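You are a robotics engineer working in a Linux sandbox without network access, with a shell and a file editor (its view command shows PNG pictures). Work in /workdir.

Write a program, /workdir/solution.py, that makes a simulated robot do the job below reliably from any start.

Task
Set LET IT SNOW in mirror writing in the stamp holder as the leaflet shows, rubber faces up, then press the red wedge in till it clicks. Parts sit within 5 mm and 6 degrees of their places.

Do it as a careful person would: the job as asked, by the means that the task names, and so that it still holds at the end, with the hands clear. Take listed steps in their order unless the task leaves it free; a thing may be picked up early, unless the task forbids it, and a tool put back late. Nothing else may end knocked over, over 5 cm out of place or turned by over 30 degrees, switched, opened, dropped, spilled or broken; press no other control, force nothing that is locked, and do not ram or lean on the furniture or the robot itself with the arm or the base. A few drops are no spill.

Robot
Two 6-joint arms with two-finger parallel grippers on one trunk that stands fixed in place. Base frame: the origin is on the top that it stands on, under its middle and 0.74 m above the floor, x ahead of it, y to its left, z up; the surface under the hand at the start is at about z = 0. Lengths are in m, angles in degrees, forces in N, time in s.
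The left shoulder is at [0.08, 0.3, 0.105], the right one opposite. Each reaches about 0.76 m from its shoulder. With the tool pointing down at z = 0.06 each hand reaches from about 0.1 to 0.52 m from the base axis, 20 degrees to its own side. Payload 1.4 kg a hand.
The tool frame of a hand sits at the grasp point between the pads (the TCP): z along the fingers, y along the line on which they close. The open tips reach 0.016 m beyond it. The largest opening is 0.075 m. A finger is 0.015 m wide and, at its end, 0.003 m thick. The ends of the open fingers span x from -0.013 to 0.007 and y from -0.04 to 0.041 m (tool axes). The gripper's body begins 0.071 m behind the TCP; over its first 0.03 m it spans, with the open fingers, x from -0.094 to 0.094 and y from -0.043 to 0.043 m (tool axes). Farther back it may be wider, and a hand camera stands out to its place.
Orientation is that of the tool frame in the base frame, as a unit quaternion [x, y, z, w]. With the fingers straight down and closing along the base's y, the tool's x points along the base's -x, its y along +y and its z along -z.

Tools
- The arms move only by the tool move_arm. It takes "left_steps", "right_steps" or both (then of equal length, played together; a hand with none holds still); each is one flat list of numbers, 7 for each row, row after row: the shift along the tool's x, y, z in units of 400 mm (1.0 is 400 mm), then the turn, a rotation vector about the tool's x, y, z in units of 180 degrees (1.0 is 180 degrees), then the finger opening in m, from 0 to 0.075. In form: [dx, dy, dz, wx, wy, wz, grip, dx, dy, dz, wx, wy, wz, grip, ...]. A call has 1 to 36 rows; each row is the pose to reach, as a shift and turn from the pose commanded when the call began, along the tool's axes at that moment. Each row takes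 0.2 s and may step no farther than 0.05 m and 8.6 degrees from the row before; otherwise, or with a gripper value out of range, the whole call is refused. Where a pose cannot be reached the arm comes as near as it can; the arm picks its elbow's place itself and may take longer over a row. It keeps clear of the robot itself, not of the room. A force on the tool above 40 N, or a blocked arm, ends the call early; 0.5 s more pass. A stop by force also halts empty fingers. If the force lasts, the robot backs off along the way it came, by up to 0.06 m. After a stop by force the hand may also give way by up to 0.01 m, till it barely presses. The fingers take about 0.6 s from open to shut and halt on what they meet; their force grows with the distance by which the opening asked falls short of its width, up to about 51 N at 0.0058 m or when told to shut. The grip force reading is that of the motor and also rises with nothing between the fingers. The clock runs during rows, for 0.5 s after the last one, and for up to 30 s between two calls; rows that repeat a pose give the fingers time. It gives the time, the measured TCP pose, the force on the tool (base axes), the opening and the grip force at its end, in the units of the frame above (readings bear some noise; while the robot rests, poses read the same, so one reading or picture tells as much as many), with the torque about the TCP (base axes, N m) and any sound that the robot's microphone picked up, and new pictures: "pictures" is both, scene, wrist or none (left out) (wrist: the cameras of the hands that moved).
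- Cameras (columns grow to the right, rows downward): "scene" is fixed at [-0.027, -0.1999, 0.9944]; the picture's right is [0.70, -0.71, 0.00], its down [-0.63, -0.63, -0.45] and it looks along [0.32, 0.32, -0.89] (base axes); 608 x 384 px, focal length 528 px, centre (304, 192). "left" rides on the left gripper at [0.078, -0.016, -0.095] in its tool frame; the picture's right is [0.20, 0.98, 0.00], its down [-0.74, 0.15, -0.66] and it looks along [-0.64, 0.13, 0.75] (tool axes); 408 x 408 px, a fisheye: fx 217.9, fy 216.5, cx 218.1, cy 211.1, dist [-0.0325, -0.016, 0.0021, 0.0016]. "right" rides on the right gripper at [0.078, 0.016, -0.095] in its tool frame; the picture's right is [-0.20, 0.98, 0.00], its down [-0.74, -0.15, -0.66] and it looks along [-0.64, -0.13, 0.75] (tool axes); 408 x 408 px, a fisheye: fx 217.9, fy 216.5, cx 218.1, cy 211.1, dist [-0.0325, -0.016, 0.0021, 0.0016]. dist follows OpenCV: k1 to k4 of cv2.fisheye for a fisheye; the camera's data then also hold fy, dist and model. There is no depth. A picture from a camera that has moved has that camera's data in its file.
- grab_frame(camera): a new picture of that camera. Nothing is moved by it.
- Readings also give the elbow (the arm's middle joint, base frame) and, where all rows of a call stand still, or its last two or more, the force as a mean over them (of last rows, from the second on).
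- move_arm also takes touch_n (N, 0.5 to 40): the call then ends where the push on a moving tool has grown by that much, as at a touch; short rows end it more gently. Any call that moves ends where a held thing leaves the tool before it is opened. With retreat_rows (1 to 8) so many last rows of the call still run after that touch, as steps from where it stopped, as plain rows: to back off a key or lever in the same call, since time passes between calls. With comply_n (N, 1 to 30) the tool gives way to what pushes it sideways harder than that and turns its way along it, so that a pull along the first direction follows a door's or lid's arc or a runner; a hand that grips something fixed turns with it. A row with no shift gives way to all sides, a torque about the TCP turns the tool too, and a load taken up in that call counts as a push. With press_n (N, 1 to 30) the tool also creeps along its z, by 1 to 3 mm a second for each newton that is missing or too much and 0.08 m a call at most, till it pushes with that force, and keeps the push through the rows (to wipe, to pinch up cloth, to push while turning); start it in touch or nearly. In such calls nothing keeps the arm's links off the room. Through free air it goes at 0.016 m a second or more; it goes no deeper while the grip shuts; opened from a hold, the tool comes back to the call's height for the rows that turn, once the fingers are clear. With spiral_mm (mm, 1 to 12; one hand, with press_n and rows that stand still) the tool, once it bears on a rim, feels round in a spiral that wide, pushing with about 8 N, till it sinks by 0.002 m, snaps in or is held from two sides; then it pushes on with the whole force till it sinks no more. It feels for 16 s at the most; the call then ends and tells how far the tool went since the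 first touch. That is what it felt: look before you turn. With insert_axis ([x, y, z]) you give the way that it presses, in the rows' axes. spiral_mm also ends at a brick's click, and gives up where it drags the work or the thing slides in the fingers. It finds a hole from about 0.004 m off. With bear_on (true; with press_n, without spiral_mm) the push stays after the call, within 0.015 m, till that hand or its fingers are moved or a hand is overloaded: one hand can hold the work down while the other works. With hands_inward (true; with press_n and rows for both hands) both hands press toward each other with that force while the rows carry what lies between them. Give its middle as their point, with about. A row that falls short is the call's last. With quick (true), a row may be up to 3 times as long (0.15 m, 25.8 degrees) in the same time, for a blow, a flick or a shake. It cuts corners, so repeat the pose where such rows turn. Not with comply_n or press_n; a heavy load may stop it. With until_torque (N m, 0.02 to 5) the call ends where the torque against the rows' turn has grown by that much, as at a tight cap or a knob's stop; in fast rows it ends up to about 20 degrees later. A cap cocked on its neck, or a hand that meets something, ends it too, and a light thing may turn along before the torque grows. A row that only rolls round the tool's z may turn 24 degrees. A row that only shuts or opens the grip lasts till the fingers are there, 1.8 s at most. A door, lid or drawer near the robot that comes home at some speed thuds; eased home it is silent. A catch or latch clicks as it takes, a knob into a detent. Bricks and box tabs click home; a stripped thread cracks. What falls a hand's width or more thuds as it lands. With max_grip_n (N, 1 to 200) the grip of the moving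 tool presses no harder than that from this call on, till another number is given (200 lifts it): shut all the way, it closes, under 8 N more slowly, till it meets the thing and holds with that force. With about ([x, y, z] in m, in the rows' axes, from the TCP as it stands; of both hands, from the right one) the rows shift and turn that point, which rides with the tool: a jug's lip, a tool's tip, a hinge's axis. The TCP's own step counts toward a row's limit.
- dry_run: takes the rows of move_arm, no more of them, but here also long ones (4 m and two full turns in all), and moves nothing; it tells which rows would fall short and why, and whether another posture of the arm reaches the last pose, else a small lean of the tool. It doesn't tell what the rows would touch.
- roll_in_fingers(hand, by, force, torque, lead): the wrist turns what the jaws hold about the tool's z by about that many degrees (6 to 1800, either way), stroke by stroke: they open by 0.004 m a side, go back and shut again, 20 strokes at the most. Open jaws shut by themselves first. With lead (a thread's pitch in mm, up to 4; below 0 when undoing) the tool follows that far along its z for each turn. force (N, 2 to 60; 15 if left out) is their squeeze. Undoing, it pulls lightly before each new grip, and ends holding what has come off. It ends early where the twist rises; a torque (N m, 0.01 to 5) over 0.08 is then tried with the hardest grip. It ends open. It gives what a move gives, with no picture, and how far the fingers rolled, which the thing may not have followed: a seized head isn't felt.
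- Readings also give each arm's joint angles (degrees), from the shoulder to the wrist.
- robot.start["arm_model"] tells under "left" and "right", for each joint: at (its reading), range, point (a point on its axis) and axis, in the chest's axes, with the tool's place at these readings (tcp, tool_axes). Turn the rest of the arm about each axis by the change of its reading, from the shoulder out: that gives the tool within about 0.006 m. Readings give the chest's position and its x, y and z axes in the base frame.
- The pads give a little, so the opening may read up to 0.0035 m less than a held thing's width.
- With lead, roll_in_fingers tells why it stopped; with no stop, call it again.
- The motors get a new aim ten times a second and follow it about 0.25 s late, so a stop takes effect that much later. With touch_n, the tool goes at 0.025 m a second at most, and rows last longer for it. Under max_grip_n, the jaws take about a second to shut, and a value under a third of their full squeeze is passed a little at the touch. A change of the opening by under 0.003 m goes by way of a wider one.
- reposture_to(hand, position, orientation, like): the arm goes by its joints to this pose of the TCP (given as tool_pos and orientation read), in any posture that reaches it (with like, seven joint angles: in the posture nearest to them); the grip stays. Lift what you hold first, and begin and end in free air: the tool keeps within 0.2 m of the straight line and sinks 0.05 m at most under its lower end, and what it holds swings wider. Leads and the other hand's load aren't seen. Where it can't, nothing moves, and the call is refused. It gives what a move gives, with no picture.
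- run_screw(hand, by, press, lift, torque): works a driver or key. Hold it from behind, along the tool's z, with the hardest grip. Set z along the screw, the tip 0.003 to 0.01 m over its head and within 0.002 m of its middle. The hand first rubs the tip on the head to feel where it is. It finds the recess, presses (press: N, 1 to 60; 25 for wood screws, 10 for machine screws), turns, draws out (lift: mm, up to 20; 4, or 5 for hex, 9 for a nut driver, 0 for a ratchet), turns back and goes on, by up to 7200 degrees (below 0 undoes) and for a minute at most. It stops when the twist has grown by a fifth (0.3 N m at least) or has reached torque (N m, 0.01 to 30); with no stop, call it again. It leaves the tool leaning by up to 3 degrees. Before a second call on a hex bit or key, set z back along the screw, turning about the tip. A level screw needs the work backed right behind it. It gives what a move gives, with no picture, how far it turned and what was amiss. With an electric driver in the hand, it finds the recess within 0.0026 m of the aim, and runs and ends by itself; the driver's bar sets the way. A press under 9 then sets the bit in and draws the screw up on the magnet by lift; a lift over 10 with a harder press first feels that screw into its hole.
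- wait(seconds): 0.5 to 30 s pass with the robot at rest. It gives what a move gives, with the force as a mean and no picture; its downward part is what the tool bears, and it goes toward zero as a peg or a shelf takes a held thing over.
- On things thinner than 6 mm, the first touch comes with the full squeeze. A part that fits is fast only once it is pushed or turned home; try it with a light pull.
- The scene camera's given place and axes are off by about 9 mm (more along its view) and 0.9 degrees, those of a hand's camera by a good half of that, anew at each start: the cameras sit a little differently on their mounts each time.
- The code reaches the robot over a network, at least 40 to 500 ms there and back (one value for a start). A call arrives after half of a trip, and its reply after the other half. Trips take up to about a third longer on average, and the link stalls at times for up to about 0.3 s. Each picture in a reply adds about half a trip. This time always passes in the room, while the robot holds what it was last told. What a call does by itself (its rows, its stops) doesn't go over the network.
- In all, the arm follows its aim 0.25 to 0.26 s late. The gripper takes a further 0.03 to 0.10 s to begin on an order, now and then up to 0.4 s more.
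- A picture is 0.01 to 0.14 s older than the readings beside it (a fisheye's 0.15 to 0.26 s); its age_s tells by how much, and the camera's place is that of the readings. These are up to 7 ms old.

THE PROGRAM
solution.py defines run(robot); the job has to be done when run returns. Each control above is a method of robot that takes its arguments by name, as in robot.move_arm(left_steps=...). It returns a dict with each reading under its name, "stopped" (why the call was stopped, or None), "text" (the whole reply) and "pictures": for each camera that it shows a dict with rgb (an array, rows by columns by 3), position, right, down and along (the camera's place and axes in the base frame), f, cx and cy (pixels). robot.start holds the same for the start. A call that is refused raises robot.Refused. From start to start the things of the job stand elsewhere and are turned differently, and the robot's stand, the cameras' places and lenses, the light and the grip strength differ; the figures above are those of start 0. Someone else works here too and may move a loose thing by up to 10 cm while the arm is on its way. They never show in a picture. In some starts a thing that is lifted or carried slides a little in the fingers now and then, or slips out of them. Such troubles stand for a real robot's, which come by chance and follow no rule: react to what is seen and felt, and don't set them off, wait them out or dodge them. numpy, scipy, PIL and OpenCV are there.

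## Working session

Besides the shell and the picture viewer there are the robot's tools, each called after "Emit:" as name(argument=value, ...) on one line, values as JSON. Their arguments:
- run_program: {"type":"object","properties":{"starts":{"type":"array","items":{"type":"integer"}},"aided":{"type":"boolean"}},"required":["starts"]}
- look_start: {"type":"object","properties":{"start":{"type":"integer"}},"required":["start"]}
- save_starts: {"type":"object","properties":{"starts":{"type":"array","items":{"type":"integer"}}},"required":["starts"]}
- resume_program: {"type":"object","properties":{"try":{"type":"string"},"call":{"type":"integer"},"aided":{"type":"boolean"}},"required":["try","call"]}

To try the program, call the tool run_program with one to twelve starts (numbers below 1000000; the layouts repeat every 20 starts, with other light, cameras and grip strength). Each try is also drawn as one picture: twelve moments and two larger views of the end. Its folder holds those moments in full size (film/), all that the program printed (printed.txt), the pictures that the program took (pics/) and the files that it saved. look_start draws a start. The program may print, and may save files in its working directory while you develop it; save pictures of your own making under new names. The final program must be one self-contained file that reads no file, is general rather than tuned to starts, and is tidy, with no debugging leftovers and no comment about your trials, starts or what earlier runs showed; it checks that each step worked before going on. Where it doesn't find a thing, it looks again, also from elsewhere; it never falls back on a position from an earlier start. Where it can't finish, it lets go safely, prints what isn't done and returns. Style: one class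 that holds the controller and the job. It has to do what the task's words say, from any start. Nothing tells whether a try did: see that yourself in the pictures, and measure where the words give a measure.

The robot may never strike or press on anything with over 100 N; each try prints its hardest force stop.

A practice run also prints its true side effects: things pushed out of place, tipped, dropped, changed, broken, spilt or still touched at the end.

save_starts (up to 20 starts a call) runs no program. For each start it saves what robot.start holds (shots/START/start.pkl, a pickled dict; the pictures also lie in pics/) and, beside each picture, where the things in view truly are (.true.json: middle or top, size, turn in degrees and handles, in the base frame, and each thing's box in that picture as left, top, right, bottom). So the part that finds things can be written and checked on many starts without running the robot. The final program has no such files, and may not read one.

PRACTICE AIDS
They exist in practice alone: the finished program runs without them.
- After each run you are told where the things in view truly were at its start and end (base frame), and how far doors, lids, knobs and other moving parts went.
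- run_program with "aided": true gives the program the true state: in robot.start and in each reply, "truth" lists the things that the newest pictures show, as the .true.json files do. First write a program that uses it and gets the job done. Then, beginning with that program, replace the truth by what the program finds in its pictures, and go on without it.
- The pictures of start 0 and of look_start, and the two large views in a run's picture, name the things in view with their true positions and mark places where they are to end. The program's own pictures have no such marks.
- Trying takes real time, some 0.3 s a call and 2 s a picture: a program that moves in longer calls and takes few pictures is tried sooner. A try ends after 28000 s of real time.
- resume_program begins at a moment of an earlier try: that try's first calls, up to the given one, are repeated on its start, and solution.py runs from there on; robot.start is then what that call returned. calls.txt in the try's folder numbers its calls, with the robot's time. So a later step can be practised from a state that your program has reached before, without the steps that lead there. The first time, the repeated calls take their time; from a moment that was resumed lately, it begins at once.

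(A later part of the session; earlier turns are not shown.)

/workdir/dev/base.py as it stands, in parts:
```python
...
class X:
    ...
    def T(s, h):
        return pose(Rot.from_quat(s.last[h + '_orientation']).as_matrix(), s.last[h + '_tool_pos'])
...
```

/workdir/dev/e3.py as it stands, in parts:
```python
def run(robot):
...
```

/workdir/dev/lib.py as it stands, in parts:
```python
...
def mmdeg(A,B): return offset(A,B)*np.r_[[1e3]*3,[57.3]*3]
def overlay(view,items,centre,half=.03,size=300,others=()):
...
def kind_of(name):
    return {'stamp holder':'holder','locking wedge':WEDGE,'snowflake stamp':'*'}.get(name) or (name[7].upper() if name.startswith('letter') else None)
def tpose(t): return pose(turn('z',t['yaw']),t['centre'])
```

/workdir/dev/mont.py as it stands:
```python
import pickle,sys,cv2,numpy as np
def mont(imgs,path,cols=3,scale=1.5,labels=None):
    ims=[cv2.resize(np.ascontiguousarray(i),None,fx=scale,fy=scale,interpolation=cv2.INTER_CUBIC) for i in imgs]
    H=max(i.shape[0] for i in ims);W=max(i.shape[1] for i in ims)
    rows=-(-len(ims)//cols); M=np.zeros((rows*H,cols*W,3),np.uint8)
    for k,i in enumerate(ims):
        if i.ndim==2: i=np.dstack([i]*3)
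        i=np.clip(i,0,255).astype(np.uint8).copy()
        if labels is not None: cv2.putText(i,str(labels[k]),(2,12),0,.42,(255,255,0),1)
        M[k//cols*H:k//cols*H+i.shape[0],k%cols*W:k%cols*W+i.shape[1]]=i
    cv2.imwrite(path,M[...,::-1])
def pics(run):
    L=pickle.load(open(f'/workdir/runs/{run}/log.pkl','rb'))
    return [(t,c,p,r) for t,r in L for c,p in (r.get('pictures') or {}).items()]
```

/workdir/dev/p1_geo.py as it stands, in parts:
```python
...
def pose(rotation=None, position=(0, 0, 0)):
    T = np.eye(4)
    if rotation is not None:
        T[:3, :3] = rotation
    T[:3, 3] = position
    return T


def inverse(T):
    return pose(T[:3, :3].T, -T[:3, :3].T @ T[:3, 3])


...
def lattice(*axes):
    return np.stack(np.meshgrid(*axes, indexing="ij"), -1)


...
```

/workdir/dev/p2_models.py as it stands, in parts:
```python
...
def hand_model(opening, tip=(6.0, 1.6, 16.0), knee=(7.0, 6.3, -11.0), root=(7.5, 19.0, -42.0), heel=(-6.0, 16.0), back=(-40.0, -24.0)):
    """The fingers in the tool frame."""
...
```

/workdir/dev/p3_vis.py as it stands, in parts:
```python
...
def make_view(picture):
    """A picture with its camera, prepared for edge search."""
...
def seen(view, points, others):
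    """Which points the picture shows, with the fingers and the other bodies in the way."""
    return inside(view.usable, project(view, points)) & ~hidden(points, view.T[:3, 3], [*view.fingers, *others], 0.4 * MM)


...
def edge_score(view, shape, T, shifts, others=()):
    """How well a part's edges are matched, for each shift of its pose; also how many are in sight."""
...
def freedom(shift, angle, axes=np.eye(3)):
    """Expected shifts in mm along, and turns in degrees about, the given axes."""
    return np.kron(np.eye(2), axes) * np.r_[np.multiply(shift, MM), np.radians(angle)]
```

```bash
cd /workdir/dev; cat p1_geo.py p2_models.py p3_vis.py lib.py
```

```text
"""Sets LET IT SNOW in mirror writing in the stamp holder and locks the line with the red wedge.

The hand cameras are located on the printed grid of the board, which also calibrates the arms.
Every part is measured by fitting its model to the pictures, before and after each step.
"""
import itertools
from types import SimpleNamespace as Record

import cv2
import numpy as np
from scipy.spatial import ConvexHull
from scipy.spatial.transform import Rotation

MM = 0.001
UP = np.array([0.0, 0.0, 1.0])


# ---------------------------------------------------------------- geometry

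def pose(rotation=None, position=(0, 0, 0)):
    T = np.eye(4)
    if rotation is not None:
        T[:3, :3] = rotation
    T[:3, 3] = position
    return T


def inverse(T):
    return pose(T[:3, :3].T, -T[:3, :3].T @ T[:3, 3])


def apply(T, points):
    return points @ T[:3, :3].T + T[:3, 3]


def turn(axis, degrees):
    return Rotation.from_euler(axis, degrees, degrees=True).as_matrix()


def nudge(T, step):
    """T shifted by step[:3] and turned about its own origin by the rotation vector step[3:]."""
    return pose(Rotation.from_rotvec(step[3:]).as_matrix() @ T[:3, :3], T[:3, 3] + step[:3])


def offset(A, B):
    """The step that nudges B onto A."""
    return np.r_[A[:3, 3] - B[:3, 3], Rotation.from_matrix(A[:3, :3] @ B[:3, :3].T).as_rotvec()]


def shifted(T, shift):
    return pose(T[:3, :3], T[:3, 3] + shift)


def gap(A, B):
    """Distance in m and angle in degrees between two poses."""
    step = offset(A, B)
    return np.linalg.norm(step[:3]), np.degrees(np.linalg.norm(step[3:]))


def unit(v):
    return v / (np.linalg.norm(v, axis=-1, keepdims=True) + 1e-12)


def heading(v):
    return np.degrees(np.arctan2(v[1], v[0]))


def lattice(*axes):
    return np.stack(np.meshgrid(*axes, indexing="ij"), -1)


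def mirrored(points):
    """The points with their mirror images in x and y."""
    return np.array([np.multiply(points, (a, b, 1)) for a in (1, -1) for b in (1, -1)])


def solid(corners):
    """A convex body from its corners in mm."""
    corners = np.reshape(corners, (-1, 3)) * MM
    planes = np.unique(ConvexHull(corners).equations.round(7), axis=0)
    middle = corners.mean(0)
    return Record(corners=corners, planes=planes, middle=middle,
                  radius=np.linalg.norm(corners - middle, axis=1).max())


def box(x, y, z):
    return solid(lattice(x, y, z))


def model(solids, lines, spacing, glyph=None):
    """A part: the bodies that fill it, and points on its edges (lines in mm) to find in pictures."""
    points, tangents = [], []
    for a, b in np.reshape(lines, (-1, 2, 3)):
        n = max(1, round(np.linalg.norm(b - a) / spacing))
        points.append(a + (b - a) * ((np.arange(n) + 0.75) / (n + 0.5))[:, None])
        tangents.append(np.tile(unit(b - a), (n, 1)))
    points, first = np.unique(np.vstack(points).round(3), axis=0, return_index=True)
    return Record(solids=solids, points=points * MM, tangents=np.vstack(tangents)[first], glyph=glyph)


def rim(x, y, z):
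    return [[(x, y, z), (-x, y, z)], [(x, y, z), (x, -y, z)]]


def hidden(points, eye, bodies, slack):
    """Which points cannot be seen from the eye; bodies are pairs of a solid and its pose."""
    out = np.zeros(len(points), bool)
    reach = np.linalg.norm(points - eye, axis=1)
    sight = (points - eye) / reach[:, None]
    for body, T in bodies:
        middle = apply(T, body.middle) - eye
        near = (sight @ middle) ** 2 > middle @ middle - body.radius ** 2
        if near.any():
            normals = body.planes[:, :3] @ T[:3, :3].T
            height = normals @ (eye - T[:3, 3]) + body.planes[:, 3] - slack
            slope = sight[near] @ normals.T
            cut = -height / np.where(np.abs(slope) < 1e-9, 1e-9, slope)
            enter = np.where(slope < 0, cut, 0).max(1)
            leave = np.where(slope >= 0, cut, np.inf).min(1)
            out[near] |= enter < np.minimum(leave, reach[near])
    return out


def clearance(points, bodies):
    """About how far each point is from the nearest body; negative inside."""
    out = np.full(len(points), 0.05)
    for body, T in bodies:
        near = ((points - apply(T, body.middle)) ** 2).sum(1) < (body.radius + 0.03) ** 2
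        if near.any():
            local = (points[near] - T[:3, 3]) @ T[:3, :3]
            out[near] = np.minimum(out[near], (local @ body.planes[:, :3].T + body.planes[:, 3]).max(1))
    return out


# ---------------------------------------------------------------- models, in mm about each part's middle

def arc(x, y, rx, ry, start, end):
    angles = np.radians(np.linspace(start, end, 25))
    return list(zip(x + rx * np.cos(angles), y + ry * np.sin(angles)))


def snowflake():
    arm = [[(0, 0), (0, 8.4)], [(-2, 7), (0, 4.9), (2, 7)]]
    return [np.array(line) @ turn("z", a)[:2, :2] for line in arm for a in range(0, 360, 60)]


STROKES = {
    "W": [[(-6.8, 8), (-3.5, -8), (0, 4), (3.5, -8), (6.8, 8)]],
    "O": [arc(0, 0, 6, 8, 0, 360)],
    "N": [[(-5.2, 8), (-5.2, -8), (5.2, 8), (5.2, -8)]],
    "S": [arc(0, 4, 5, 4, 160, -90) + arc(0, -4, 5, 4, 90, 340)],
    "*": snowflake(),
    "T": [[(-6, 8), (6, 8)], [(0, 8), (0, -8)]],
    "I": [[(-3.2, 8), (3.2, 8)], [(0, 8), (0, -8)], [(-3.2, -8), (3.2, -8)]],
    "E": [[(-4.8, 8), (4.8, 8), (4.8, -8), (-4.8, -8)], [(4.8, 0), (-2.6, 0)]],
    "L": [[(4.8, 8), (4.8, -8), (-4.8, -8)]],
    "A": [[(-6, -8), (0, 8), (6, -8)], [(-4, -3), (4, -3)]],
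    "H": [[(-4.8, 8), (-4.8, -8)], [(4.8, 8), (4.8, -8)], [(-4.8, 0), (4.8, 0)]],
}
SAME_UPSIDE_DOWN = "ONS*IH"
LINE = "WONS*TI*TEL"
WEDGE = "wedge"
GLYPH_HEIGHT = 13.8 * MM
FACE = lattice(np.arange(-8.0, 8.1), np.arange(-10.0, 10.1)).reshape(-1, 2)


def glyph_map(letter):
    """Distance in mm from the letter's outline, in tenths of a mm about the face's middle."""
    canvas = np.full((321, 321), 255, np.uint8)
    for line in STROKES[letter]:
        cv2.polylines(canvas, [np.round(np.array(line) * 10 + 160).astype(np.int32)], False, 0)
    return cv2.distanceTransform(canvas, cv2.DIST_L2, 5) / 10 - (0.85 if letter == "*" else 1.4)


def stamp_model(letter, x=9.9, y=11.9, foot=-13.4, top=12.2):
    lines = rim(x, y, top) + rim(x, y, foot) + [[(x, y, foot), (x, y, top)]]
    return model([box((-x, x), (-y, y), (foot, top))], mirrored(lines), 3, letter and glyph_map(letter))


def wedge_model(x=7.8, y=11.8, top=15.6, knee=-8.0, toe=5.6, foot=-14.5):
    side = [(x, y, top), (x, y, knee), (toe, y, foot)]
    lines = rim(x, y, top) + rim(toe, y, foot) + [side[:2], side[1:], rim(x, y, knee)[1]]
    return model([solid(mirrored(side))], mirrored(lines), 3)


def holder_model(x=134.8, y=28.8, foot=-9.8, deck=-0.4, rail=21.9, top=11.8, lip=13.7, stop=121.2):
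    solids = [box((-x, x), (-y, y), (foot, deck))]
    for s in (1, -1):
        solids += [box((-x, x), (s * lip, s * rail), (deck, top)), box((s * stop, s * x), (-rail, rail), (deck, top))]
    lines = rim(x, y, foot) + rim(x, y, deck) + rim(x, rail, top) + rim(stop, lip, top)
    return model(solids, mirrored(lines), 5)


def hand_model(opening, tip=(6.0, 1.6, 16.0), knee=(7.0, 6.3, -11.0), root=(7.5, 19.0, -42.0), heel=(-6.0, 16.0), back=(-40.0, -24.0)):
    """The fingers in the tool frame."""
    inner = opening / MM / 2
    front = np.array([tip, knee, root]) + (0, inner, 0)
    back = [(heel[0], inner, heel[1]), (back[0], inner, back[1])]
    face = front * (1, 0, 1) + (0, inner, 0)
    lower = [*front[:2], *face[:2], back[0], (-6, inner + 1.6, 16), (-29, inner, -11), (-29, inner + 5, -11)]
    upper = [*front[1:], face[1], (-29, inner, -11), (-29, inner + 5, -11),
             *lattice((-62, 8), (inner, inner + 23), (-56,)).reshape(-1, 3)]
    lines = [front[:2], front[1:], back, [front[0], face[0]]]
    sides = [(1, 1, 1), (1, -1, 1)]
    return model([solid(np.multiply(part, s)) for part in (lower, upper) for s in sides],
                 [np.multiply(lines, s) for s in sides], 2)


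MODELS = {letter: stamp_model(letter) for letter in STROKES}
MODELS.update({None: stamp_model(None), WEDGE: wedge_model(), "holder": holder_model()})


# ---------------------------------------------------------------- pictures

def make_view(picture):
    """A picture with its camera, prepared for edge search."""
    image = cv2.GaussianBlur(picture["rgb"].astype(np.float32), (0, 0), 0.7)
    gx, gy = cv2.Sobel(image, -1, 1, 0) / 8, cv2.Sobel(image, -1, 0, 1) / 8
    level = cv2.GaussianBlur(image.mean(2), (0, 0), 4) + 40
    tensor = np.dstack([(gx * gx).sum(2), (gx * gy).sum(2), (gy * gy).sum(2)]) / level[..., None] ** 2
    axes = Rotation.from_matrix(np.array([picture["right"], picture["down"], picture["along"]]).T)
    return Record(rgb=picture["rgb"], image=image, tensor=tensor, T=pose(axes.as_matrix(), picture["position"]),
                  focal=np.array([picture["f"], picture.get("fy", picture["f"])]),
                  centre=np.array([picture["cx"], picture["cy"]]), dist=picture.get("dist"),
                  usable=np.ones(image.shape[:2], np.uint8), clear=None, fingers=[])


def distortion(view, angle):
    return 1 + np.polyval([*view.dist[::-1], 0], angle * angle)


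def project(view, points):
    local = (points - view.T[:3, 3]) @ view.T[:3, :3]
    radius = np.hypot(local[..., 0], local[..., 1]) + 1e-12
    angle = np.minimum(np.arctan2(radius, local[..., 2]), 1.5)
    bent = np.tan(angle) if view.dist is None else angle * distortion(view, angle)
    return local[..., :2] * (bent / radius)[..., None] * view.focal + view.centre


def rays(view, pixels):
    """Directions of the pixels in the camera's own frame."""
    flat = (pixels - view.centre) / view.focal
    bent = np.linalg.norm(flat, axis=-1) + 1e-12
    angle = np.arctan(bent)
    for _ in range(0 if view.dist is None else 6):
        angle = bent / distortion(view, angle)
    return np.concatenate([flat * (np.sin(angle) / bent)[..., None], np.cos(angle)[..., None]], -1)


def on_plane(T, directions, z):
    """Where rays of a camera at T meet a level plane."""
    way = directions @ T[:3, :3].T
    return T[:3, 3] + way * (z - T[2, 3]) / np.minimum(way[..., 2:], -1e-3)


def sample(image, pixels, method=cv2.INTER_LINEAR):
    flat = pixels.reshape(-1, 2).astype(np.float32)
    sheet = np.vstack([flat, np.zeros((256 - len(flat) % 256, 2), np.float32)]).reshape(-1, 256, 2)
    values = cv2.remap(image, sheet, None, method)
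    return values.reshape(-1, *image.shape[2:])[:len(flat)].reshape(pixels.shape[:-1] + image.shape[2:])


def inside(mask, pixels):
    return sample(mask, pixels, cv2.INTER_NEAREST) > 0


def is_blue(rgb):
    r, g, b = np.moveaxis(rgb, -1, 0)
    return (b > 1.3 * r + 6) & (g > 1.12 * r + 2) & (b > g)


def is_red(rgb):
    r, g, b = np.moveaxis(rgb, -1, 0)
    return (r > 1.55 * g + 10) & (g < 1.3 * b + 8)


def is_wood(rgb):
    r, g, b = np.moveaxis(rgb, -1, 0)
    return (r > 1.17 * b + 3) & (g > 1.08 * b + 1) & (r < 1.55 * g)


def edge_strength(view, pixels, normals, method=cv2.INTER_LINEAR):
    G, nx, ny = sample(view.tensor, pixels, method), normals[..., 0], normals[..., 1]
    return np.sqrt(np.maximum(G[..., 0] * nx * nx + 2 * G[..., 1] * nx * ny + G[..., 2] * ny * ny, 0))


def edge_pixels(view, points, tangents):
    pixels = project(view, points)
    return pixels, unit(project(view, points + 1e-4 * tangents) - pixels)[..., ::-1] * (1, -1)


def seen(view, points, others):
    """Which points the picture shows, with the fingers and the other bodies in the way."""
    return inside(view.usable, project(view, points)) & ~hidden(points, view.T[:3, 3], [*view.fingers, *others], 0.4 * MM)


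def facing(view, shape, T):
    """Which edge points of a part are not hidden by the part itself."""
    return ~hidden(apply(T, shape.points), view.T[:3, 3], [(s, T) for s in shape.solids], -0.15 * MM)


def edge_score(view, shape, T, shifts, others=()):
    """How well a part's edges are matched, for each shift of its pose; also how many are in sight."""
    points = apply(T, shape.points)
    keep = facing(view, shape, T) & seen(view, points, others)
    _, normals = edge_pixels(view, points[keep], shape.tangents[keep] @ T[:3, :3].T)
    strength = edge_strength(view, project(view, points[keep] + shifts[:, None]), normals)
    return np.tanh(strength / 0.08).sum(1), keep.sum()


def motion_rows(view, T, points, directions):
    """How far the points move along the given picture directions for a small nudge of T."""
    pixels = project(view, points)
    pull = np.stack([((project(view, points + 1e-5 * e) - pixels) * directions).sum(1) for e in np.eye(3)], 1) / 1e-5
    return np.c_[pull, np.cross(points - T[:3, 3], pull)]


def edge_terms(view, shape, T, keep, reach):
    """Rows, misses in pixels and weights of the edges found within reach of the model's."""
    points = apply(T, shape.points[keep])
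    pixels, normals = edge_pixels(view, points, shape.tangents[keep] @ T[:3, :3].T)
    steps = np.arange(-reach - 1.0, reach + 1.1, 0.5)
    profile = edge_strength(view, pixels[:, None] + steps[:, None] * normals[:, None], normals[:, None], cv2.INTER_CUBIC)
    middle = profile[:, 1:-1]
    peaks = (middle >= profile[:, :-2]) & (middle > profile[:, 2:])
    merit = peaks * np.sqrt(middle) * np.exp(-0.5 * (steps[1:-1] / (0.7 * reach)) ** 2)
    k, i = merit.argmax(1) + 1, np.arange(len(points))
    a, b, c = profile[i, k - 1], profile[i, k], profile[i, k + 1]
    miss = steps[k] + 0.25 * np.clip((c - a) / np.maximum(2 * b - a - c, 1e-9), -1, 1)
    weight = peaks.any(1) * np.clip((b - 0.015) / 0.06, 0, 1) / (1 + (miss / (0.5 * reach)) ** 2) ** 2
    return motion_rows(view, T, points, normals), miss, weight


def face_points(T):
    return apply(T, np.c_[FACE * MM, np.full(len(FACE), GLYPH_HEIGHT)])


def face_pattern(view, glyph, T):
    """The look of a letter's face from this camera, 0 for ink and 1 for the pad."""
    eye = apply(inverse(T), view.T[:3, 3]) - GLYPH_HEIGHT * UP
    slant = 0.6 * eye[:2] / max(eye[2], 0.3 * np.linalg.norm(eye))
    distance = np.minimum(*[sample(glyph, (FACE + s * slant) * 10 + 160) for s in (1, -1)])
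    return np.tanh(distance / (0.4 + 1.0 * np.linalg.norm(eye) / view.focal[0] / MM)) / 2 + 0.5


def face_terms(view, shape, T, keep):
    """Rows and misses that align the letter with the picture, and their correlation."""
    points = face_points(T)[keep]
    pixels = project(view, points)
    around = pixels[:, None] + np.array([(0, 0), (0.5, 0), (-0.5, 0), (0, 0.5), (0, -0.5)])
    grey = np.sqrt(sample(view.image, around, cv2.INTER_CUBIC)[..., :2].sum(2).clip(0))
    pattern = face_pattern(view, shape.glyph, T)[keep]
    shade = np.linalg.qr(np.c_[np.ones(len(points)), FACE[keep]])[0]
    pattern, value = [v - shade @ (shade.T @ v) for v in (pattern, grey[:, 0])]
    gain = np.linalg.norm(pattern) / (np.linalg.norm(value) + 1e-6)
    rows = gain * motion_rows(view, T, points, grey[:, [1, 3]] - grey[:, [2, 4]])
    rows -= shade @ (shade.T @ rows)
    rows -= np.outer(unit(value), unit(value) @ rows)
    return rows, pattern - gain * value, unit(pattern) @ unit(value)


def face_in_sight(view, T, others):
    squarely = unit(view.T[:3, 3] - T[:3, 3] - GLYPH_HEIGHT * T[:3, 2]) @ T[:3, 2]
    return seen(view, face_points(T), others) & (squarely > 0.42)


def fit(sights, T, freedom, others=(), reach=4):
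    """Refines a pose on pairs of a view and a model. The columns of freedom are the expected nudges."""
    amount, result = np.zeros(freedom.shape[1]), Record(T=T, edges=0.0, match=0.0, count=0)
    for step, reach in enumerate(np.r_[np.geomspace(reach, 1.5, 5), 1.5, 1.5]):
        if step % 3 == 0:
            masks = [(facing(view, shape, T) & seen(view, apply(T, shape.points), others),
                      face_in_sight(view, T, others) & (shape.glyph is not None)) for view, shape in sights]
        terms, support, matches = [], [], []
        for (view, shape), (edges, face) in zip(sights, masks):
            if edges.sum() > 3:
                terms.append(edge_terms(view, shape, T, edges, reach))
                support.append(terms[-1][2])
            if face.mean() > 0.6:
                rows, miss, match = face_terms(view, shape, T, face)
                terms.append((rows, miss, 3 * max(match, 0) ** 2 / (1 + (miss / 0.4) ** 2)))
                matches.append(match)
        if not support:
            return result
        rows, miss, weight = [np.concatenate(t) for t in zip(*terms)]
        rows = rows @ freedom
        change = np.linalg.solve(rows.T @ (rows * weight[:, None]) + np.eye(len(amount)), rows.T @ (weight * miss) - amount)
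        amount += change
        T = nudge(T, freedom @ change)
    support = np.concatenate(support)
    return Record(T=T, edges=support.mean(), match=max(matches, default=0.0), count=len(support))


def freedom(shift, angle, axes=np.eye(3)):
    """Expected shifts in mm along, and turns in degrees about, the given axes."""
    return np.kron(np.eye(2), axes) * np.r_[np.multiply(shift, MM), np.radians(angle)]

import pickle,sys,time,glob
for _f in sorted(glob.glob('/workdir/dev/p[0-9]_*.py')): exec(compile(open(_f).read(),_f,'exec'))
from mont import mont,pics
np.set_printoptions(precision=2, suppress=True, linewidth=170)
def mmdeg(A,B): return offset(A,B)*np.r_[[1e3]*3,[57.3]*3]
def overlay(view,items,centre,half=.03,size=300,others=()):
    z=centre-view.T[:3,3]; d=np.linalg.norm(z); z/=d
    x=unit(view.T[:3,0]-z*(z@view.T[:3,0])); y=np.cross(z,x)
    g=(np.arange(size)+.5)/size*2*half-half; U,V=np.meshgrid(g,g)
    im=sample(view.rgb,project(view,centre+U[...,None]*x+V[...,None]*y),cv2.INTER_CUBIC)
    im=np.clip((im/255.)**.7*270,0,255).astype(np.uint8)
    for shape,T in items:
        P=apply(T,shape.points); k=facing(view,shape,T)&seen(view,P,others)
        for p in P[k]:
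            w=p-view.T[:3,3]; w=w/(w@z)*d
            cv2.circle(im,(int((w@x+half)/2/half*size),int((w@y+half)/2/half*size)),1,(0,255,0),-1)
    return im
def kind_of(name):
    return {'stamp holder':'holder','locking wedge':WEDGE,'snowflake stamp':'*'}.get(name) or (name[7].upper() if name.startswith('letter') else None)
def tpose(t): return pose(turn('z',t['yaw']),t['centre'])
```

```bash
cd /workdir/dev; cat cam.py grid.py ds.py a3.py a8.py mont.py; cat e3.py
```

```text
from base import *
import cv2
from scipy.optimize import least_squares
class Cam:
    def __init__(s, p):
        s.rgb = p['rgb']; s.f = np.array([p['f'], p.get('fy', p['f'])]); s.c = np.array([p['cx'], p['cy']])
        s.k = np.array(p['dist']) if 'dist' in p else None; s.fish = p.get('model') == 'fisheye'
        s.T = pose(Rot.from_matrix(np.array([p['right'], p['down'], p['along']]).T).as_matrix(), p['position'])
    def proj(s, P, T=None):
        T = s.T if T is None else T
        Q = (P - T[:3, 3]) @ T[:3, :3]
        if not s.fish: return Q[..., :2] / Q[..., 2:] * s.f + s.c
        r = np.hypot(Q[..., 0], Q[..., 1]) + 1e-12; th = np.arctan2(r, Q[..., 2]); t2 = th * th
        d = th * (1 + t2 * (s.k[0] + t2 * (s.k[1] + t2 * (s.k[2] + t2 * s.k[3]))))
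        return Q[..., :2] * (d / r)[..., None] * s.f + s.c
    def sample(s, P, T=None, img=None):
        u = s.proj(P, T).astype(np.float32)
        return cv2.remap(s.rgb if img is None else img, u[..., 0], u[..., 1], cv2.INTER_CUBIC)
def plane(x0, x1, y0, y1, z, res):
    X_, Y_ = np.meshgrid(np.arange(x1, x0, -res), np.arange(y1, y0, -res), indexing='ij')
    return np.dstack([X_, Y_, np.full_like(X_, z)])
from cam import *
def rays(c, uv):
    m = (uv - c.c) / c.f
    if not c.fish:
        v = np.concatenate([m, np.ones_like(m[..., :1])], -1); return v / np.linalg.norm(v, axis=-1, keepdims=True)
    d = np.linalg.norm(m, axis=-1) + 1e-12; th = d.copy()
    for _ in range(6):
        t2 = th * th; th = d / (1 + t2 * (c.k[0] + t2 * (c.k[1] + t2 * (c.k[2] + t2 * c.k[3]))))
    return np.concatenate([m * (np.sin(th) / d)[..., None], np.cos(th)[..., None]], -1)
def bluemask(rgb):
    s = cv2.GaussianBlur(rgb.astype(np.float32), (0, 0), 1.0)
    return (s[..., 2] > 1.3 * s[..., 0] + 6) & (s[..., 1] > 1.12 * s[..., 0] + 2) & (s[..., 2] > s[..., 1])
def ridges(c):
    m = cv2.erode(cv2.morphologyEx(bluemask(c.rgb).astype(np.uint8), cv2.MORPH_CLOSE, np.ones((3, 3))), np.ones((7, 7)))
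    g = np.log(c.rgb[..., :2].astype(np.float32).sum(2) + 20)
    g = cv2.GaussianBlur(g, (0, 0), 1.0)
    gy, gx = np.gradient(g)
    xx = cv2.Sobel(g, -1, 2, 0) / 4; yy = cv2.Sobel(g, -1, 0, 2) / 4; xy = cv2.Sobel(g, -1, 1, 1) / 4
    a = .5 * np.arctan2(-2 * xy, yy - xx)
    nx, ny = np.cos(a), np.sin(a)
    lam = xx * nx * nx + 2 * xy * nx * ny + yy * ny * ny
    lam2 = xx + yy - lam
    t = -(gx * nx + gy * ny) / np.minimum(lam, -1e-6)
    s = -lam - np.abs(lam2)
    ok = (m > 0) & (np.abs(t) < .6) & (s > .002)
    v, u = np.nonzero(ok); k = np.argsort(-s[ok])[:3500]; v, u = v[k], u[k]
    n = np.c_[nx[v, u], ny[v, u]]; p = np.c_[u, v] + n * t[v, u, None]
    return p, n, s[v, u]
def hit(T, r, z=0):
    d = r @ T[:3, :3].T
    return T[:3, 3] + d * ((z - T[2, 3]) / np.minimum(d[..., 2:], -1e-3))
def move(T, x):
    return pose(Rot.from_rotvec(x[3:6]).as_matrix() @ T[:3, :3], T[:3, 3] + x[:3])
THICK = (0, 0)
def track(c, T, dbg=False):
    """T: camera pose in board frame (origin at the middle of its top, x along the long side)"""
    p, n, s = ridges(c)
    r = rays(c, p); P = hit(T, r); I = np.arange(len(P))
    along = hit(T, rays(c, p + np.c_[-n[:, 1], n[:, 0]])) - P
    k = np.argmin(np.abs(along[:, :2]), 1)
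    scale = np.abs(hit(T, rays(c, p + n)) - P)[I, k] + 1e-6
    ok = (np.abs(along[I, k]) < .4 * np.abs(along[I, 1 - k])) & (scale < .0022)
    r, P, k, scale, s, p = r[ok], P[ok], k[ok], scale[ok], s[ok], p[ok]; I = np.arange(len(P))
    w = np.minimum(s / np.median(s), 2.5)
    z = w * np.exp(2j * np.pi * P[I, k] / .01) * np.exp(-(scale / .0015) ** 2)
    seeds = P[::max(1, len(P) // 150)]
    near = np.exp(-((seeds[:, None] - P) ** 2).sum(2) / (2 * .014 ** 2))
    Z = np.stack([near @ (z * (k == a)) for a in (0, 1)], 1)
    b = np.abs(Z).min(1).argmax()
    dist = np.linalg.norm(P - seeds[b], axis=1)
    Tp = T; T = move(T, np.r_[-np.angle(Z[b]) / (2 * np.pi) * .01, 0, 0, 0, 0])
    prior = np.diag(1 / np.array([.02, .02, .01, .05, .05, .05]) ** 2)
    for rad, sg in ((.02, 2), (.025, 1.5), (.035, 1.5), (.05, 1.5), (.065, 1.5), (.085, 1.5), (.11, 1.5), (.15, 1.5), (.2, 1.5), (1, 1.2), (1, 1), (1, .8), (1, .7)):
        d = r @ T[:3, :3].T; t = -T[2, 3] / d[:, 2]; P = T[:3, 3] + d * t[:, None]
        g = np.eye(3)[k]; g[:, 2] = -d[I, k] / d[:, 2]
        J = np.c_[g, np.cross(d * t[:, None], g)] / scale[:, None]
        e = ((P[I, k] + .005) % .01 - .005) / scale
        W = w * (dist < rad) / (1 + (e / sg) ** 2) ** 2
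        H = J.T @ (J * W[:, None])
        T = move(T, -np.linalg.solve(H + prior, J.T @ (W * e)))
    inl = np.abs(e) < .7
    shift = np.zeros(6); marg = []
    for a in (0, 1):
        i = inl & (k == a); line = np.round((P[i, a] - THICK[a]) / .01).astype(int) % 5
        m = np.array([np.mean((s[i] * scale[i])[line == j]) if (line == j).sum() > 3 else 0 for j in range(5)])
        o = np.argsort(-m); marg.append(m[o[0]] / m[o[1]])
        shift[a] = (T[a, 3] - o[0] * .01 - Tp[a, 3] + .025) % .05 - .025 + Tp[a, 3] - T[a, 3]
    T = move(T, shift)
    return T, dict(n=inl.sum(), frac=inl.mean(), rms=e[inl].std(), marg=np.round(marg, 2), sd=np.sqrt(np.diag(np.linalg.inv(H))) * .3, p=p, inl=inl)
def dd(A, B): return np.r_[(A[:3, 3] - B[:3, 3]) * 1e3, Rot.from_matrix(A[:3, :3] @ B[:3, :3].T).as_rotvec(degrees=True)]
from grid import *
from mont import *
def dataset(runs, tags=None):
    out=[]
    for run in runs:
        P=pics(run); st=P[0][3]
        b=[t for t in st['truth'] if 'board' in t['name']][0]; B=pose(rot('z',b['yaw']),b['centre'])
        for i,(t,cn,p,r) in enumerate(P):
            if cn=='scene': continue
            c=Cam(p); c.read=c.T; c.tag=t; c.i=i; c.run=run; c.h=cn; c.r=r
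            try: T,inf=track(c,inv(B)@c.T)
            except Exception as e: continue
            c.T=B@T; c.inf=inf; c.err=dd(c.T,c.read)
            if inf['frac']>.7 and inf['n']>500 and np.abs(c.err[:3]).max()<(23 if '17' in run else 16) : out.append(c)
            else: print('bad',run,i,c.err.round(1),inf['n'],round(inf['frac'],2),inf['marg'])
    return out
if __name__=='__main__':
    D=dataset(['005_start2','006_start2','005_start17'])
    pickle.dump(D,open('D.pkl','wb')); print(len(D))
from grid import *
for run in sys.argv[1:]:
  D=pickle.load(open(run+'.pkl','rb')); L=pickle.load(open(f'../runs/{run}/log.pkl','rb')); st=L[0][1]
  for h in ('left','right'):
    a=Arm(st['arm_model'][h],np.array(st['chest position']))
    rows=[];ys=[]
    for i,cn,Tt,Tr,r in D:
        if cn!=h: continue
        q=np.array(r[h+'_joint angles'])[[0,1,3,4,5,6]]
        T,P,A=a.fk(q); y=dd(Tt,Tr)
        if run.endswith('17') and i==10: continue
        J=np.vstack([np.cross(A,Tr[:3,3]-P).T*1e3*np.pi/180,A.T])
        M=np.kron(np.eye(2),T[:3,:3])
        # gravity torque: point masses
        pts=[(P[1]+P[2])/2,(P[2]+P[3])/2,P[4],P[5]+.05*T[:3,2]]; ms=[1.,1.,.5,1.]; first=[1,2,3,5]
        tau=np.array([sum(m*np.cross(p-P[j],[0,0,-9.8])@A[j] for p,m,f in zip(pts,ms,first) if f>=j) for j in range(6)])
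        qc=a.ik(r['cmd'][h],q)[0]
        base=np.vstack([np.hstack([np.eye(3),np.cross(np.eye(3),Tr[:3,3]-P[0]).T*17.45]),np.hstack([np.zeros((3,3)),np.eye(3)])])
        rows.append(dict(off=J,mount=M,sag=(J*tau)[:,1:5],lag=J*np.clip((qc-q)/.4,-1,1),gain=J*(q-a.at)/90,base=base,sg=(J*np.tanh(tau/.1))[:,3:5])); ys.append(y)
    y=np.concatenate(ys); W=np.tile([1,1,1,3,3,3],len(ys))
    for keys in (['off','mount'],['off','mount','sag'],['off','mount','sag','lag'],['off','mount','sag','gain'],['off','mount','sag','base'],['off','mount','sag','lag','gain','base']):
        A=np.vstack([np.hstack([r[k] for k in keys]) for r in rows])
        x=np.linalg.solve((A*W[:,None]).T@(A*W[:,None])+.02*np.eye(A.shape[1]),(A*W[:,None]).T@(y*W))
        res=(y-A@x).reshape(-1,6)
        print(run,h,keys,res.std(0).round(2))
        if len(keys) in (6,):
            o=0
            for k in keys: n=rows[0][k].shape[1]; print('    ',k,x[o:o+n].round(2)); o+=n
from lib import *
from scipy.optimize import least_squares
def TT(r,h): return pose(Rotation.from_quat(r[h+'_orientation']).as_matrix(), r[h+'_tool_pos'])
hands={}
for run in('005_start2','005_start17'):
  for t,h,p,r in pics(run):
    if t=='finger':
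        v=make_view(p); v.T=inverse(TT(r,h))@v.T; v.w=r[h+'_gripper_width']
        hands.setdefault((run,h),[]).append(v)
for k,V in hands.items():
    for v in V: v.T=V[0].T
x0=np.array([6,1.6,16,7,6.3,-11,7.5,19,-42,-6,16,-40,-24.])
mk=lambda w,x:hand_model(w,x[:3],x[3:6],x[6:9],x[9:11],x[11:13])
Ts={}
for k,V in hands.items():
    g=np.arange(-16,16.1,1.3)*MM; S=lattice(g,g,g).reshape(-1,3)
    sc=sum(edge_score(v,mk(v.w,x0),np.eye(4),S)[0] for v in V[:3])
    Ts[k]=pose(None,S[sc.argmax()])
x=x0.copy()
for it in range(6):
    H=np.diag(1/np.array([.01,1,.01,1,2,2,1,3,.01,3,.5,5,.01])**2); b=H@(x0-x)
    for k,V in hands.items():
        r=fit([(v,mk(v.w,x)) for v in V],Ts[k],freedom((5,5,5),(.3,.3,.3)),reach=3); T=Ts[k]=r.T
        if it in(0,5): print(k,mmdeg(T,np.eye(4)),round(r.edges,2))
        R=[];M=[];W=[]
        for v in V:
            m=mk(v.w,x); keep=facing(v,m,T)
            rows,miss,w=edge_terms(v,m,T,keep,2)
            dP=[]
            for j in range(len(x)):
                m2=mk(v.w,x+np.eye(len(x))[j]*.05)
                i=np.linalg.norm(m.points[keep][:,None]-m2.points,axis=2).argmin(1)
                d=(m2.points[i]-m.points[keep])/.05; d[np.linalg.norm(d,axis=1)>.002]=0
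                dP.append((d*rows[:,:3]).sum(1))
            R.append(np.c_[np.array(dP).T,rows[:,:3]]);M.append(miss);W.append(w)
        R,M,W=map(np.concatenate,(R,M,W)); A=R.T@(R*W[:,None]); g=R.T@(W*M); n=len(x)
        K=A[:n,n:]@np.linalg.inv(A[n:,n:]); H+=A[:n,:n]-K@A[n:,:n]; b+=g[:n]-K@g[n:]
    x=x+np.linalg.solve(H,b); print(x)
mont([overlay(V[i],[(mk(V[i].w,x),Ts[k])],np.array([0,0,-.005]),.055,420) for i in (0,3) for k,V in hands.items()],'../v/a.png',4,1)
import pickle,sys,cv2,numpy as np
def mont(imgs,path,cols=3,scale=1.5,labels=None):
    ims=[cv2.resize(np.ascontiguousarray(i),None,fx=scale,fy=scale,interpolation=cv2.INTER_CUBIC) for i in imgs]
    H=max(i.shape[0] for i in ims);W=max(i.shape[1] for i in ims)
    rows=-(-len(ims)//cols); M=np.zeros((rows*H,cols*W,3),np.uint8)
    for k,i in enumerate(ims):
        if i.ndim==2: i=np.dstack([i]*3)
        i=np.clip(i,0,255).astype(np.uint8).copy()
        if labels is not None: cv2.putText(i,str(labels[k]),(2,12),0,.42,(255,255,0),1)
        M[k//cols*H:k//cols*H+i.shape[0],k%cols*W:k%cols*W+i.shape[1]]=i
    cv2.imwrite(path,M[...,::-1])
def pics(run):
    L=pickle.load(open(f'/workdir/runs/{run}/log.pkl','rb'))
    return [(t,c,p,r) for t,r in L for c,p in (r.get('pictures') or {}).items()]
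def run(robot):
    x = Y(robot)
    tr = robot.start['truth']
    def go(h, G, tag):
        q, e, m = x.arm[h].ik(G)
        if e > 1e-4 or m < 2: print('skip', tag); return False
        up = x.cmd[h].copy(); up[2, 3] = max(up[2, 3], .09); x.play(h, x.line(x.cmd[h], up))
        U = G.copy(); U[2, 3] = max(U[2, 3], .09)
        x.travel(h, U); x.play(h, x.line(U, G) + [G]); x.pic(h, tag); return True
    x.travel('left', down([.27, .42, .13], 20))
    cur = 'right'
    things = sorted([t for t in tr if 'letter' in t['name'] or 'snow' in t['name']], key=lambda t: t['centre'][1])
    for h in ('right', 'left'):
        sg = 1 if h == 'left' else -1
        for t in things:
            c = np.array(t['centre'])
            if (c[1] > .1) != (h == 'left'): continue
            az = np.degrees(np.arctan2(c[1] - .3 * sg, c[0] - .06))
            for dy in (50, -50, 80, -80, 20, -20, 0):
                R = rot('z', az + dy); p = c + R @ [.055, 0, 0]; p[2] = .068
                if p[0] > .52: continue
                G = pose(rot('z', az) @ rot('y', -12 if np.hypot(c[0] - .06, c[1] - .3 * sg) < .44 else -22) @ rot('z', dy) @ DOWN, p)
                if go(h, G, 'glyph ' + t['name']): break
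        if h == 'right':
            for yaw, pit in ((0, -35), (60, -35), (-60, -35), (90, -30)):
                R = rot('z', yaw); go(h, down(np.array([.269, -.238, .07]) + R @ [.03, 0, 0], yaw, pit), 'wedge')
            for p, yaw, pit in (([.31, -.07, .065], 90, -10), ([.31, -.04, .065], 90, 0), ([.31, -.09, .065], 90, -35), ([.33, -.10, .07], 0, -35), ([.36, -.10, .065], 0, 0), ([.35, -.0, .07], 30, -15), ([.31, .02, .07], 90, 0)):
                go(h, down(p, yaw, pit), 'holder')
            x.travel(h, down([.27, -.42, .13], -20))
        else:
            for p, yaw, pit in (([.31, .12, .065], -90, -35), ([.31, .07, .065], -90, 0), ([.33, .14, .07], 0, -35), ([.37, .14, .065], 0, 0), ([.31, -.07, .065], -90, -20)):
                go(h, down(p, yaw, pit), 'holder')
    go('left', down([.33, .10, .075], 0), 'hand')
    go('right', down([.33, -.06, .15], 90, -35), 'side')
    go('right', down([.39, -.05, .14], 90, -40), 'side')
    x.play('left', [x.cmd['left']] * 3, grip=.024); x.pic('left', 'hand'); x.pic('right', 'side')
    x.save()
```

View /workdir/start0/pics/000_scene.png

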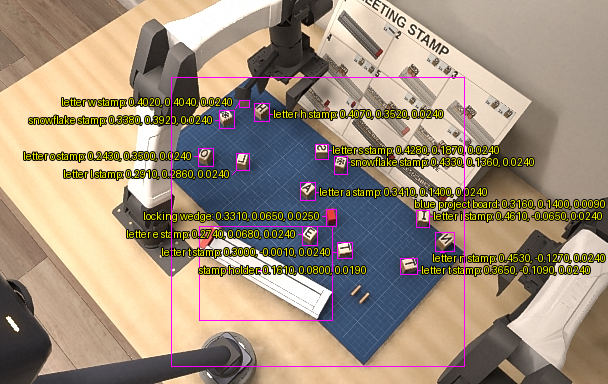

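```bash
cd /workdir; ls v runs shots/0 shots/0/pics; cat shots/0/pics/*scene.true.json | head -c 2500
```

```text
runs:
002_start1
003_start2
004_start2
005_start17
005_start2
006_start2

shots/0:
pics
start.pkl

shots/0/pics:
000_left.json
000_left.png
000_left.true.json
000_right.json
000_right.png
000_right.true.json
000_scene.json
000_scene.png
000_scene.true.json

v:
a.png
b.png
m0.png
m1.png
s0.png
s1.png
{"time_s": 0.0, "things": [{"name": "stamp holder", "centre": [0.161, 0.08, 0.019], "size": [0.27, 0.058, 0.024], "yaw": 105.0, "tilt": 7, "foot_top_z": [-0.001, 0.039], "box": [199, 226, 332, 320]}, {"name": "letter w stamp", "centre": [0.402, 0.404, 0.024], "size": [0.02, 0.024, 0.03], "yaw": 139.0, "tilt": 0, "foot_top_z": [0.009, 0.039], "box": [239, 100, 249, 107]}, {"name": "letter o stamp", "centre": [0.243, 0.35, 0.024], "size": [0.02, 0.024, 0.03], "yaw": 114.0, "tilt": 0, "foot_top_z": [0.009, 0.039], "box": [198, 148, 213, 166]}, {"name": "letter n stamp", "centre": [0.453, -0.127, 0.024], "size": [0.02, 0.024, 0.03], "yaw": 84.0, "tilt": 0, "foot_top_z": [0.009, 0.039], "box": [435, 232, 454, 251]}, {"name": "letter s stamp", "centre": [0.428, 0.187, 0.024], "size": [0.02, 0.024, 0.03], "yaw": 48.0, "tilt": 0, "foot_top_z": [0.009, 0.039], "box": [315, 144, 328, 159]}, {"name": "snowflake stamp", "centre": [0.433, 0.136, 0.024], "size": [0.02, 0.024, 0.03], "yaw": 119.0, "tilt": 0, "foot_top_z": [0.009, 0.039], "box": [334, 156, 347, 174]}, {"name": "letter t stamp", "centre": [0.365, -0.109, 0.024], "size": [0.02, 0.024, 0.03], "yaw": -121.0, "tilt": 0, "foot_top_z": [0.009, 0.039], "box": [400, 258, 417, 274]}, {"name": "letter i stamp", "centre": [0.461, -0.065, 0.024], "size": [0.02, 0.024, 0.03], "yaw": -53.0, "tilt": 0, "foot_top_z": [0.009, 0.039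], "box": [416, 210, 429, 227]}, {"name": "snowflake stamp", "centre": [0.338, 0.392, 0.024], "size": [0.02, 0.024, 0.03], "yaw": -103.0, "tilt": 0, "foot_top_z": [0.009, 0.039], "box": [219, 110, 234, 128]}, {"name": "letter t stamp", "centre": [0.3, -0.001, 0.024], "size": [0.02, 0.024, 0.03], "yaw": -124.0, "tilt": 0, "foot_top_z": [0.009, 0.039], "box": [337, 242, 352, 258]}, {"name": "letter e stamp", "centre": [0.274, 0.068, 0.024], "size": [0.02, 0.024, 0.03], "yaw": 100.0, "tilt": 0, "foot_top_z": [0.009, 0.039], "box": [302, 226, 317, 245]}, {"name": "letter l stamp", "centre": [0.291, 0.286, 0.024], "size": [0.02, 0.024, 0.03], "yaw": -57.0, "tilt": 0, "foot_top_z": [0.009, 0.039], "box": [236, 153, 249, 170]}, {"name": "locking wedge", "centre": [0.331, 0.065, 0.025], "size": [0.016, 0.024, 0.032], "yaw": 146.0, "tilt": 0, "foot_top_z": [0.009, 0.041], "box": [326, 209, 336, 226]}, {"name": "letter h stamp", "centre": [0.407, 0.352, 0.024], "size": [0.02, 0.024, 0.03], "yaw": -89.0, "tilt": 0, "foot_top_z": [0.009, 0.039], "box": [254, 103, 269, 121]}, {"name": "letter a stamp", "centr
```

```bash
cd /workdir/dev; sed -i 's/def hand_model(opening, tip=(6.0, 1.6, 16.0), knee=(7.0, 6.3, -11.0), root=(7.5, 19.0, -42.0), heel=(-6.0, 16.0), back=(-40.0, -24.0)):/def hand_model(opening, tip=(6.0, 2.6, 16.0), knee=(6.6, 7.4, -11.2), root=(7.0, 20.0, -42.0), heel=(-7.0, 16.0),\n               back=(-34.4, -24.0)):/' p2_models.py
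cat > b1.py <<'E'
from lib import *
import cam
sys.modules['__main__'].Cam=cam.Cam
D=pickle.load(open('D.pkl','rb'))
def TT(r,h): return pose(Rotation.from_quat(r[h+'_orientation']).as_matrix(), r[h+'_tool_pos'])
def views():
    V=[];H={}
    for c in D:
        v=make_view(c.r['pictures'][c.h]); v.read=v.T; v.T=c.T; v.c=c; v.w=c.r[c.h+'_gripper_width']
        v.mount=inverse(TT(c.r,c.h))@v.read
        V.append(v)
    for v in V:
        k=(v.c.run[4:],v.c.h)
        if k not in H:
            S=[u for u in V if (u.c.run[4:],u.c.h)==k][::4]
            S=[Record(**{**vars(u),'T':v.mount}) for u in S]
            g=np.arange(-16,16.1,1.3)*MM; G=lattice(g,g,g).reshape(-1,3)
            sc=sum(edge_score(u,hand_model(u.w),np.eye(4),G)[0] for u in S[:4])
            r=fit([(u,hand_model(u.w)) for u in S],pose(None,G[sc.argmax()]),freedom((5,5,5),(.3,.3,.3)),reach=3)
            H[k]=inverse(v.mount)@r.T; print(k,mmdeg(r.T,np.eye(4)),r.edges)
        v.hand=v.T@H[k]; v.fingers=[(s,v.hand) for s in hand_model(v.w).solids]
    return V
if __name__=='__main__':
    V=views()
    truth={run:[t for t in pics(run)[0][3]['truth']] for run in set(v.c.run for v in V)}
    pickle.dump(([Record(**{k:x for k,x in vars(v).items() if k not in('c','image','tensor')},run=v.c.run,h=v.c.h,tag=v.c.tag,i=v.c.i) for v in V],truth),open('V.pkl','wb'))
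E
time python b1.py; python - <<'E'
import pickle
V,t=pickle.load(open('/workdir/dev/V.pkl','rb'))
for k in t: print(k,len(t[k]),[(x['name'][:9],x['centre'],x['yaw']) for x in t[k]][:4])
E
```

```text
('start2', 'right') [ 2.0102 -5.9812  4.1173  0.2299  0.5013 -0.3224] 0.7334895971375303
('start2', 'left') [-8.2889  1.8582 -1.2583  0.245   0.3907  0.5761] 0.7179560411753874
('start17', 'right') [12.0183  0.9794 -4.5945  0.2951  0.5616 -0.2954] 0.6865939059449931
('start17', 'left') [ 3.6905  0.4654  1.0638  0.3527 -0.0377 -0.0003] 0.7429532369996642
006_start2 16 [('stamp hol', [0.31, 0.02, 0.021], -90.0), ('letter w ', [0.437, -0.081, 0.024], -109.0), ('letter o ', [0.484, -0.168, 0.024], -144.0), ('letter n ', [0.44, -0.025, 0.024], -95.0)]
005_start2 16 [('stamp hol', [0.31, 0.02, 0.021], -90.0), ('letter w ', [0.437, -0.081, 0.024], -109.0), ('letter o ', [0.484, -0.168, 0.024], -144.0), ('letter n ', [0.44, -0.025, 0.024], -95.0)]
005_start17 16 [('stamp hol', [0.26, 0.12, 0.021], -90.0), ('letter w ', [0.44, 0.154, 0.024], -54.0), ('letter o ', [0.329, 0.023, 0.024], 37.0), ('letter n ', [0.34, -0.036, 0.024], -28.0)]
real	0m15.632s
user	0m8.559s
sys	0m2.521s
```

```bash
cd /workdir/dev; cat >> lib.py <<'E'
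def load_views():
    V,truth=pickle.load(open('/workdir/dev/V.pkl','rb'))
    for v in V:
        u=make_view(dict(rgb=v.rgb,right=(1,0,0),down=(0,1,0),along=(0,0,1),position=(0,0,0),f=1,cx=0,cy=0))
        v.image,v.tensor=u.image,u.tensor
    return V,truth
E
cat > b2.py <<'E'
from lib import *
V,truth=load_views()
ims=[];lab=[];E=[]
for run in truth:
    th=[(kind_of(t['name']),tpose(t)) for t in truth[run] if kind_of(t['name'])]
    for k,T in th:
        others=[(s,T2) for k2,T2 in th if T2 is not T for s in MODELS[k2].solids]
        res=[]
        for v in V:
            if v.run!=run: continue
            d=np.linalg.norm(v.T[:3,3]-T[:3,3])
            if d>(.2 if k!='holder' else .22) or not seen(v,T[None,:3,3]+.014*UP,others)[0]: continue
            r=fit([(v,MODELS[k])],T,freedom((3,3,.01),(.01,.01,5)),others,reach=3)
            if r.count<20 : continue
            e=mmdeg(r.T,T); res.append((d,e[0],e[1],e[5],r.edges,r.match,v,r.T))
        if res:
            a=np.array([x[:6] for x in res]); print(run,k,len(res),'mean',a[:,1:].mean(0).round(2),'sd',a[:,1:4].std(0).round(2))
            b=min(res,key=lambda x:x[0])
            if run=='006_start2' and k!='holder': ims.append(overlay(b[6],[(MODELS[k],b[7])],T[:3,3],.026,260,others)); lab.append(k)
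mont(ims,'../v/a.png',5,1,lab)
E
time python b2.py
```

```text
006_start2 holder 14 mean [0.14 0.27 0.03 0.56 0.  ] sd [0.31 0.61 0.11]
006_start2 W 5 mean [0.06 0.14 0.69 0.65 0.75] sd [0.05 0.18 0.44]
006_start2 O 6 mean [ 0.1   0.09 -0.43  0.37  0.52] sd [0.17 0.32 0.4 ]
006_start2 N 4 mean [ 0.12  0.17 -0.2   0.61  0.94] sd [0.07 0.17 0.31]
006_start2 S 9 mean [ 0.3   0.15 -0.42  0.6   0.75] sd [0.19 0.23 1.73]
006_start2 * 7 mean [0.17 0.06 0.74 0.48 0.56] sd [0.14 0.08 0.58]
006_start2 T 4 mean [ 0.13  0.28 -0.16  0.63  0.72] sd [0.16 0.13 0.6 ]
006_start2 I 4 mean [-0.2   0.51 -0.85  0.62  0.71] sd [0.19 0.28 0.03]
006_start2 * 3 mean [-0.19  0.18  0.35  0.57  0.88] sd [0.16 0.15 0.31]
006_start2 T 2 mean [0.01 0.02 0.33 0.7  0.97] sd [0.01 0.05 0.27]
006_start2 E 2 mean [ 0.15 -0.13  0.28  0.63  0.97] sd [0.02 0.07 0.27]
006_start2 L 2 mean [0.02 0.05 0.82 0.64 0.96] sd [0.14 0.07 0.41]
006_start2 wedge 6 mean [ 0.09 -0.02  0.28  0.54  0.  ] sd [0.17 0.18 0.69]
006_start2 H 2 mean [-0.01 -0.18  0.56  0.62  0.97] sd [0.18 0.04 0.16]
006_start2 A 5 mean [-0.85 -1.21  0.18  0.57  0.73] sd [0.99 0.53 0.08]
005_start2 holder 22 mean [ 0.21  0.06 -0.    0.6   0.  ] sd [0.11 0.29 0.06]
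005_start2 W 2 mean [0.08 0.31 1.14 0.71 0.96] sd [0.01 0.05 0.  ]
005_start2 N 2 mean [-0.02  0.24 -0.84  0.63  0.96] sd [0.   0.04 0.16]
005_start2 S 21 mean [ 0.31  0.22 -0.23  0.64  0.89] sd [0.21 0.15 0.93]
005_start2 * 5 mean [0.14 0.08 0.24 0.69 0.85] sd [0.05 0.03 0.45]
005_start2 I 2 mean [ 0.14  0.31 -0.03  0.63  0.97] sd [0.13 0.09 0.3 ]
005_start2 T 1 mean [0.04 0.28 0.05 0.68 0.98] sd [0. 0. 0.]
005_start2 E 4 mean [ 0.22 -0.02  0.09  0.75  0.72] sd [0.1  0.17 0.34]
005_start2 L 1 mean [-0.13  0.42 -0.21  0.61  0.93] sd [0. 0. 0.]
005_start2 wedge 11 mean [ 0.02  0.2  -0.18  0.66  0.  ] sd [0.13 0.18 0.73]
005_start2 H 1 mean [0.12 0.26 0.73 0.74 0.96] sd [0. 0. 0.]
005_start2 A 6 mean [-0.06  0.18  0.45  0.72  0.95] sd [0.09 0.11 0.47]
005_start17 holder 17 mean [0.2  0.2  0.03 0.56 0.  ] sd [0.08 0.36 0.06]
005_start17 O 11 mean [0.22 0.27 0.92 0.6  0.97] sd [0.07 0.11 0.6 ]
005_start17 N 17 mean [0.2  0.19 0.4  0.65 0.93] sd [0.1  0.1  0.57]
005_start17 S 1 mean [0.26 0.1  1.6  0.46 0.06] sd [0. 0. 0.]
005_start17 * 4 mean [ 0.12  0.08 -0.77  0.67  0.86] sd [0.05 0.07 0.63]
005_start17 I 3 mean [0.13 0.41 0.45 0.77 0.94] sd [0.09 0.1  0.19]
005_start17 * 8 mean [0.18 0.   0.56 0.62 0.75] sd [0.22 0.64 0.44]
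005_start17 T 10 mean [ 0.61 -0.03 -0.47  0.55  0.79] sd [0.62 0.68 0.71]
005_start17 E 1 mean [0.15 0.3  0.21 0.68 0.96] sd [0. 0. 0.]
005_start17 L 13 mean [0.11 0.05 0.54 0.77 0.98] sd [0.09 0.11 0.3 ]
005_start17 wedge 5 mean [ 0.06  0.28 -0.36  0.6   0.  ] sd [0.33 0.11 0.99]
005_start17 A 5 mean [0.07 0.18 0.12 0.53 0.8 ] sd [0.14 0.23 0.47]
real	0m9.930s
user	0m7.495s
sys	0m1.007s
```

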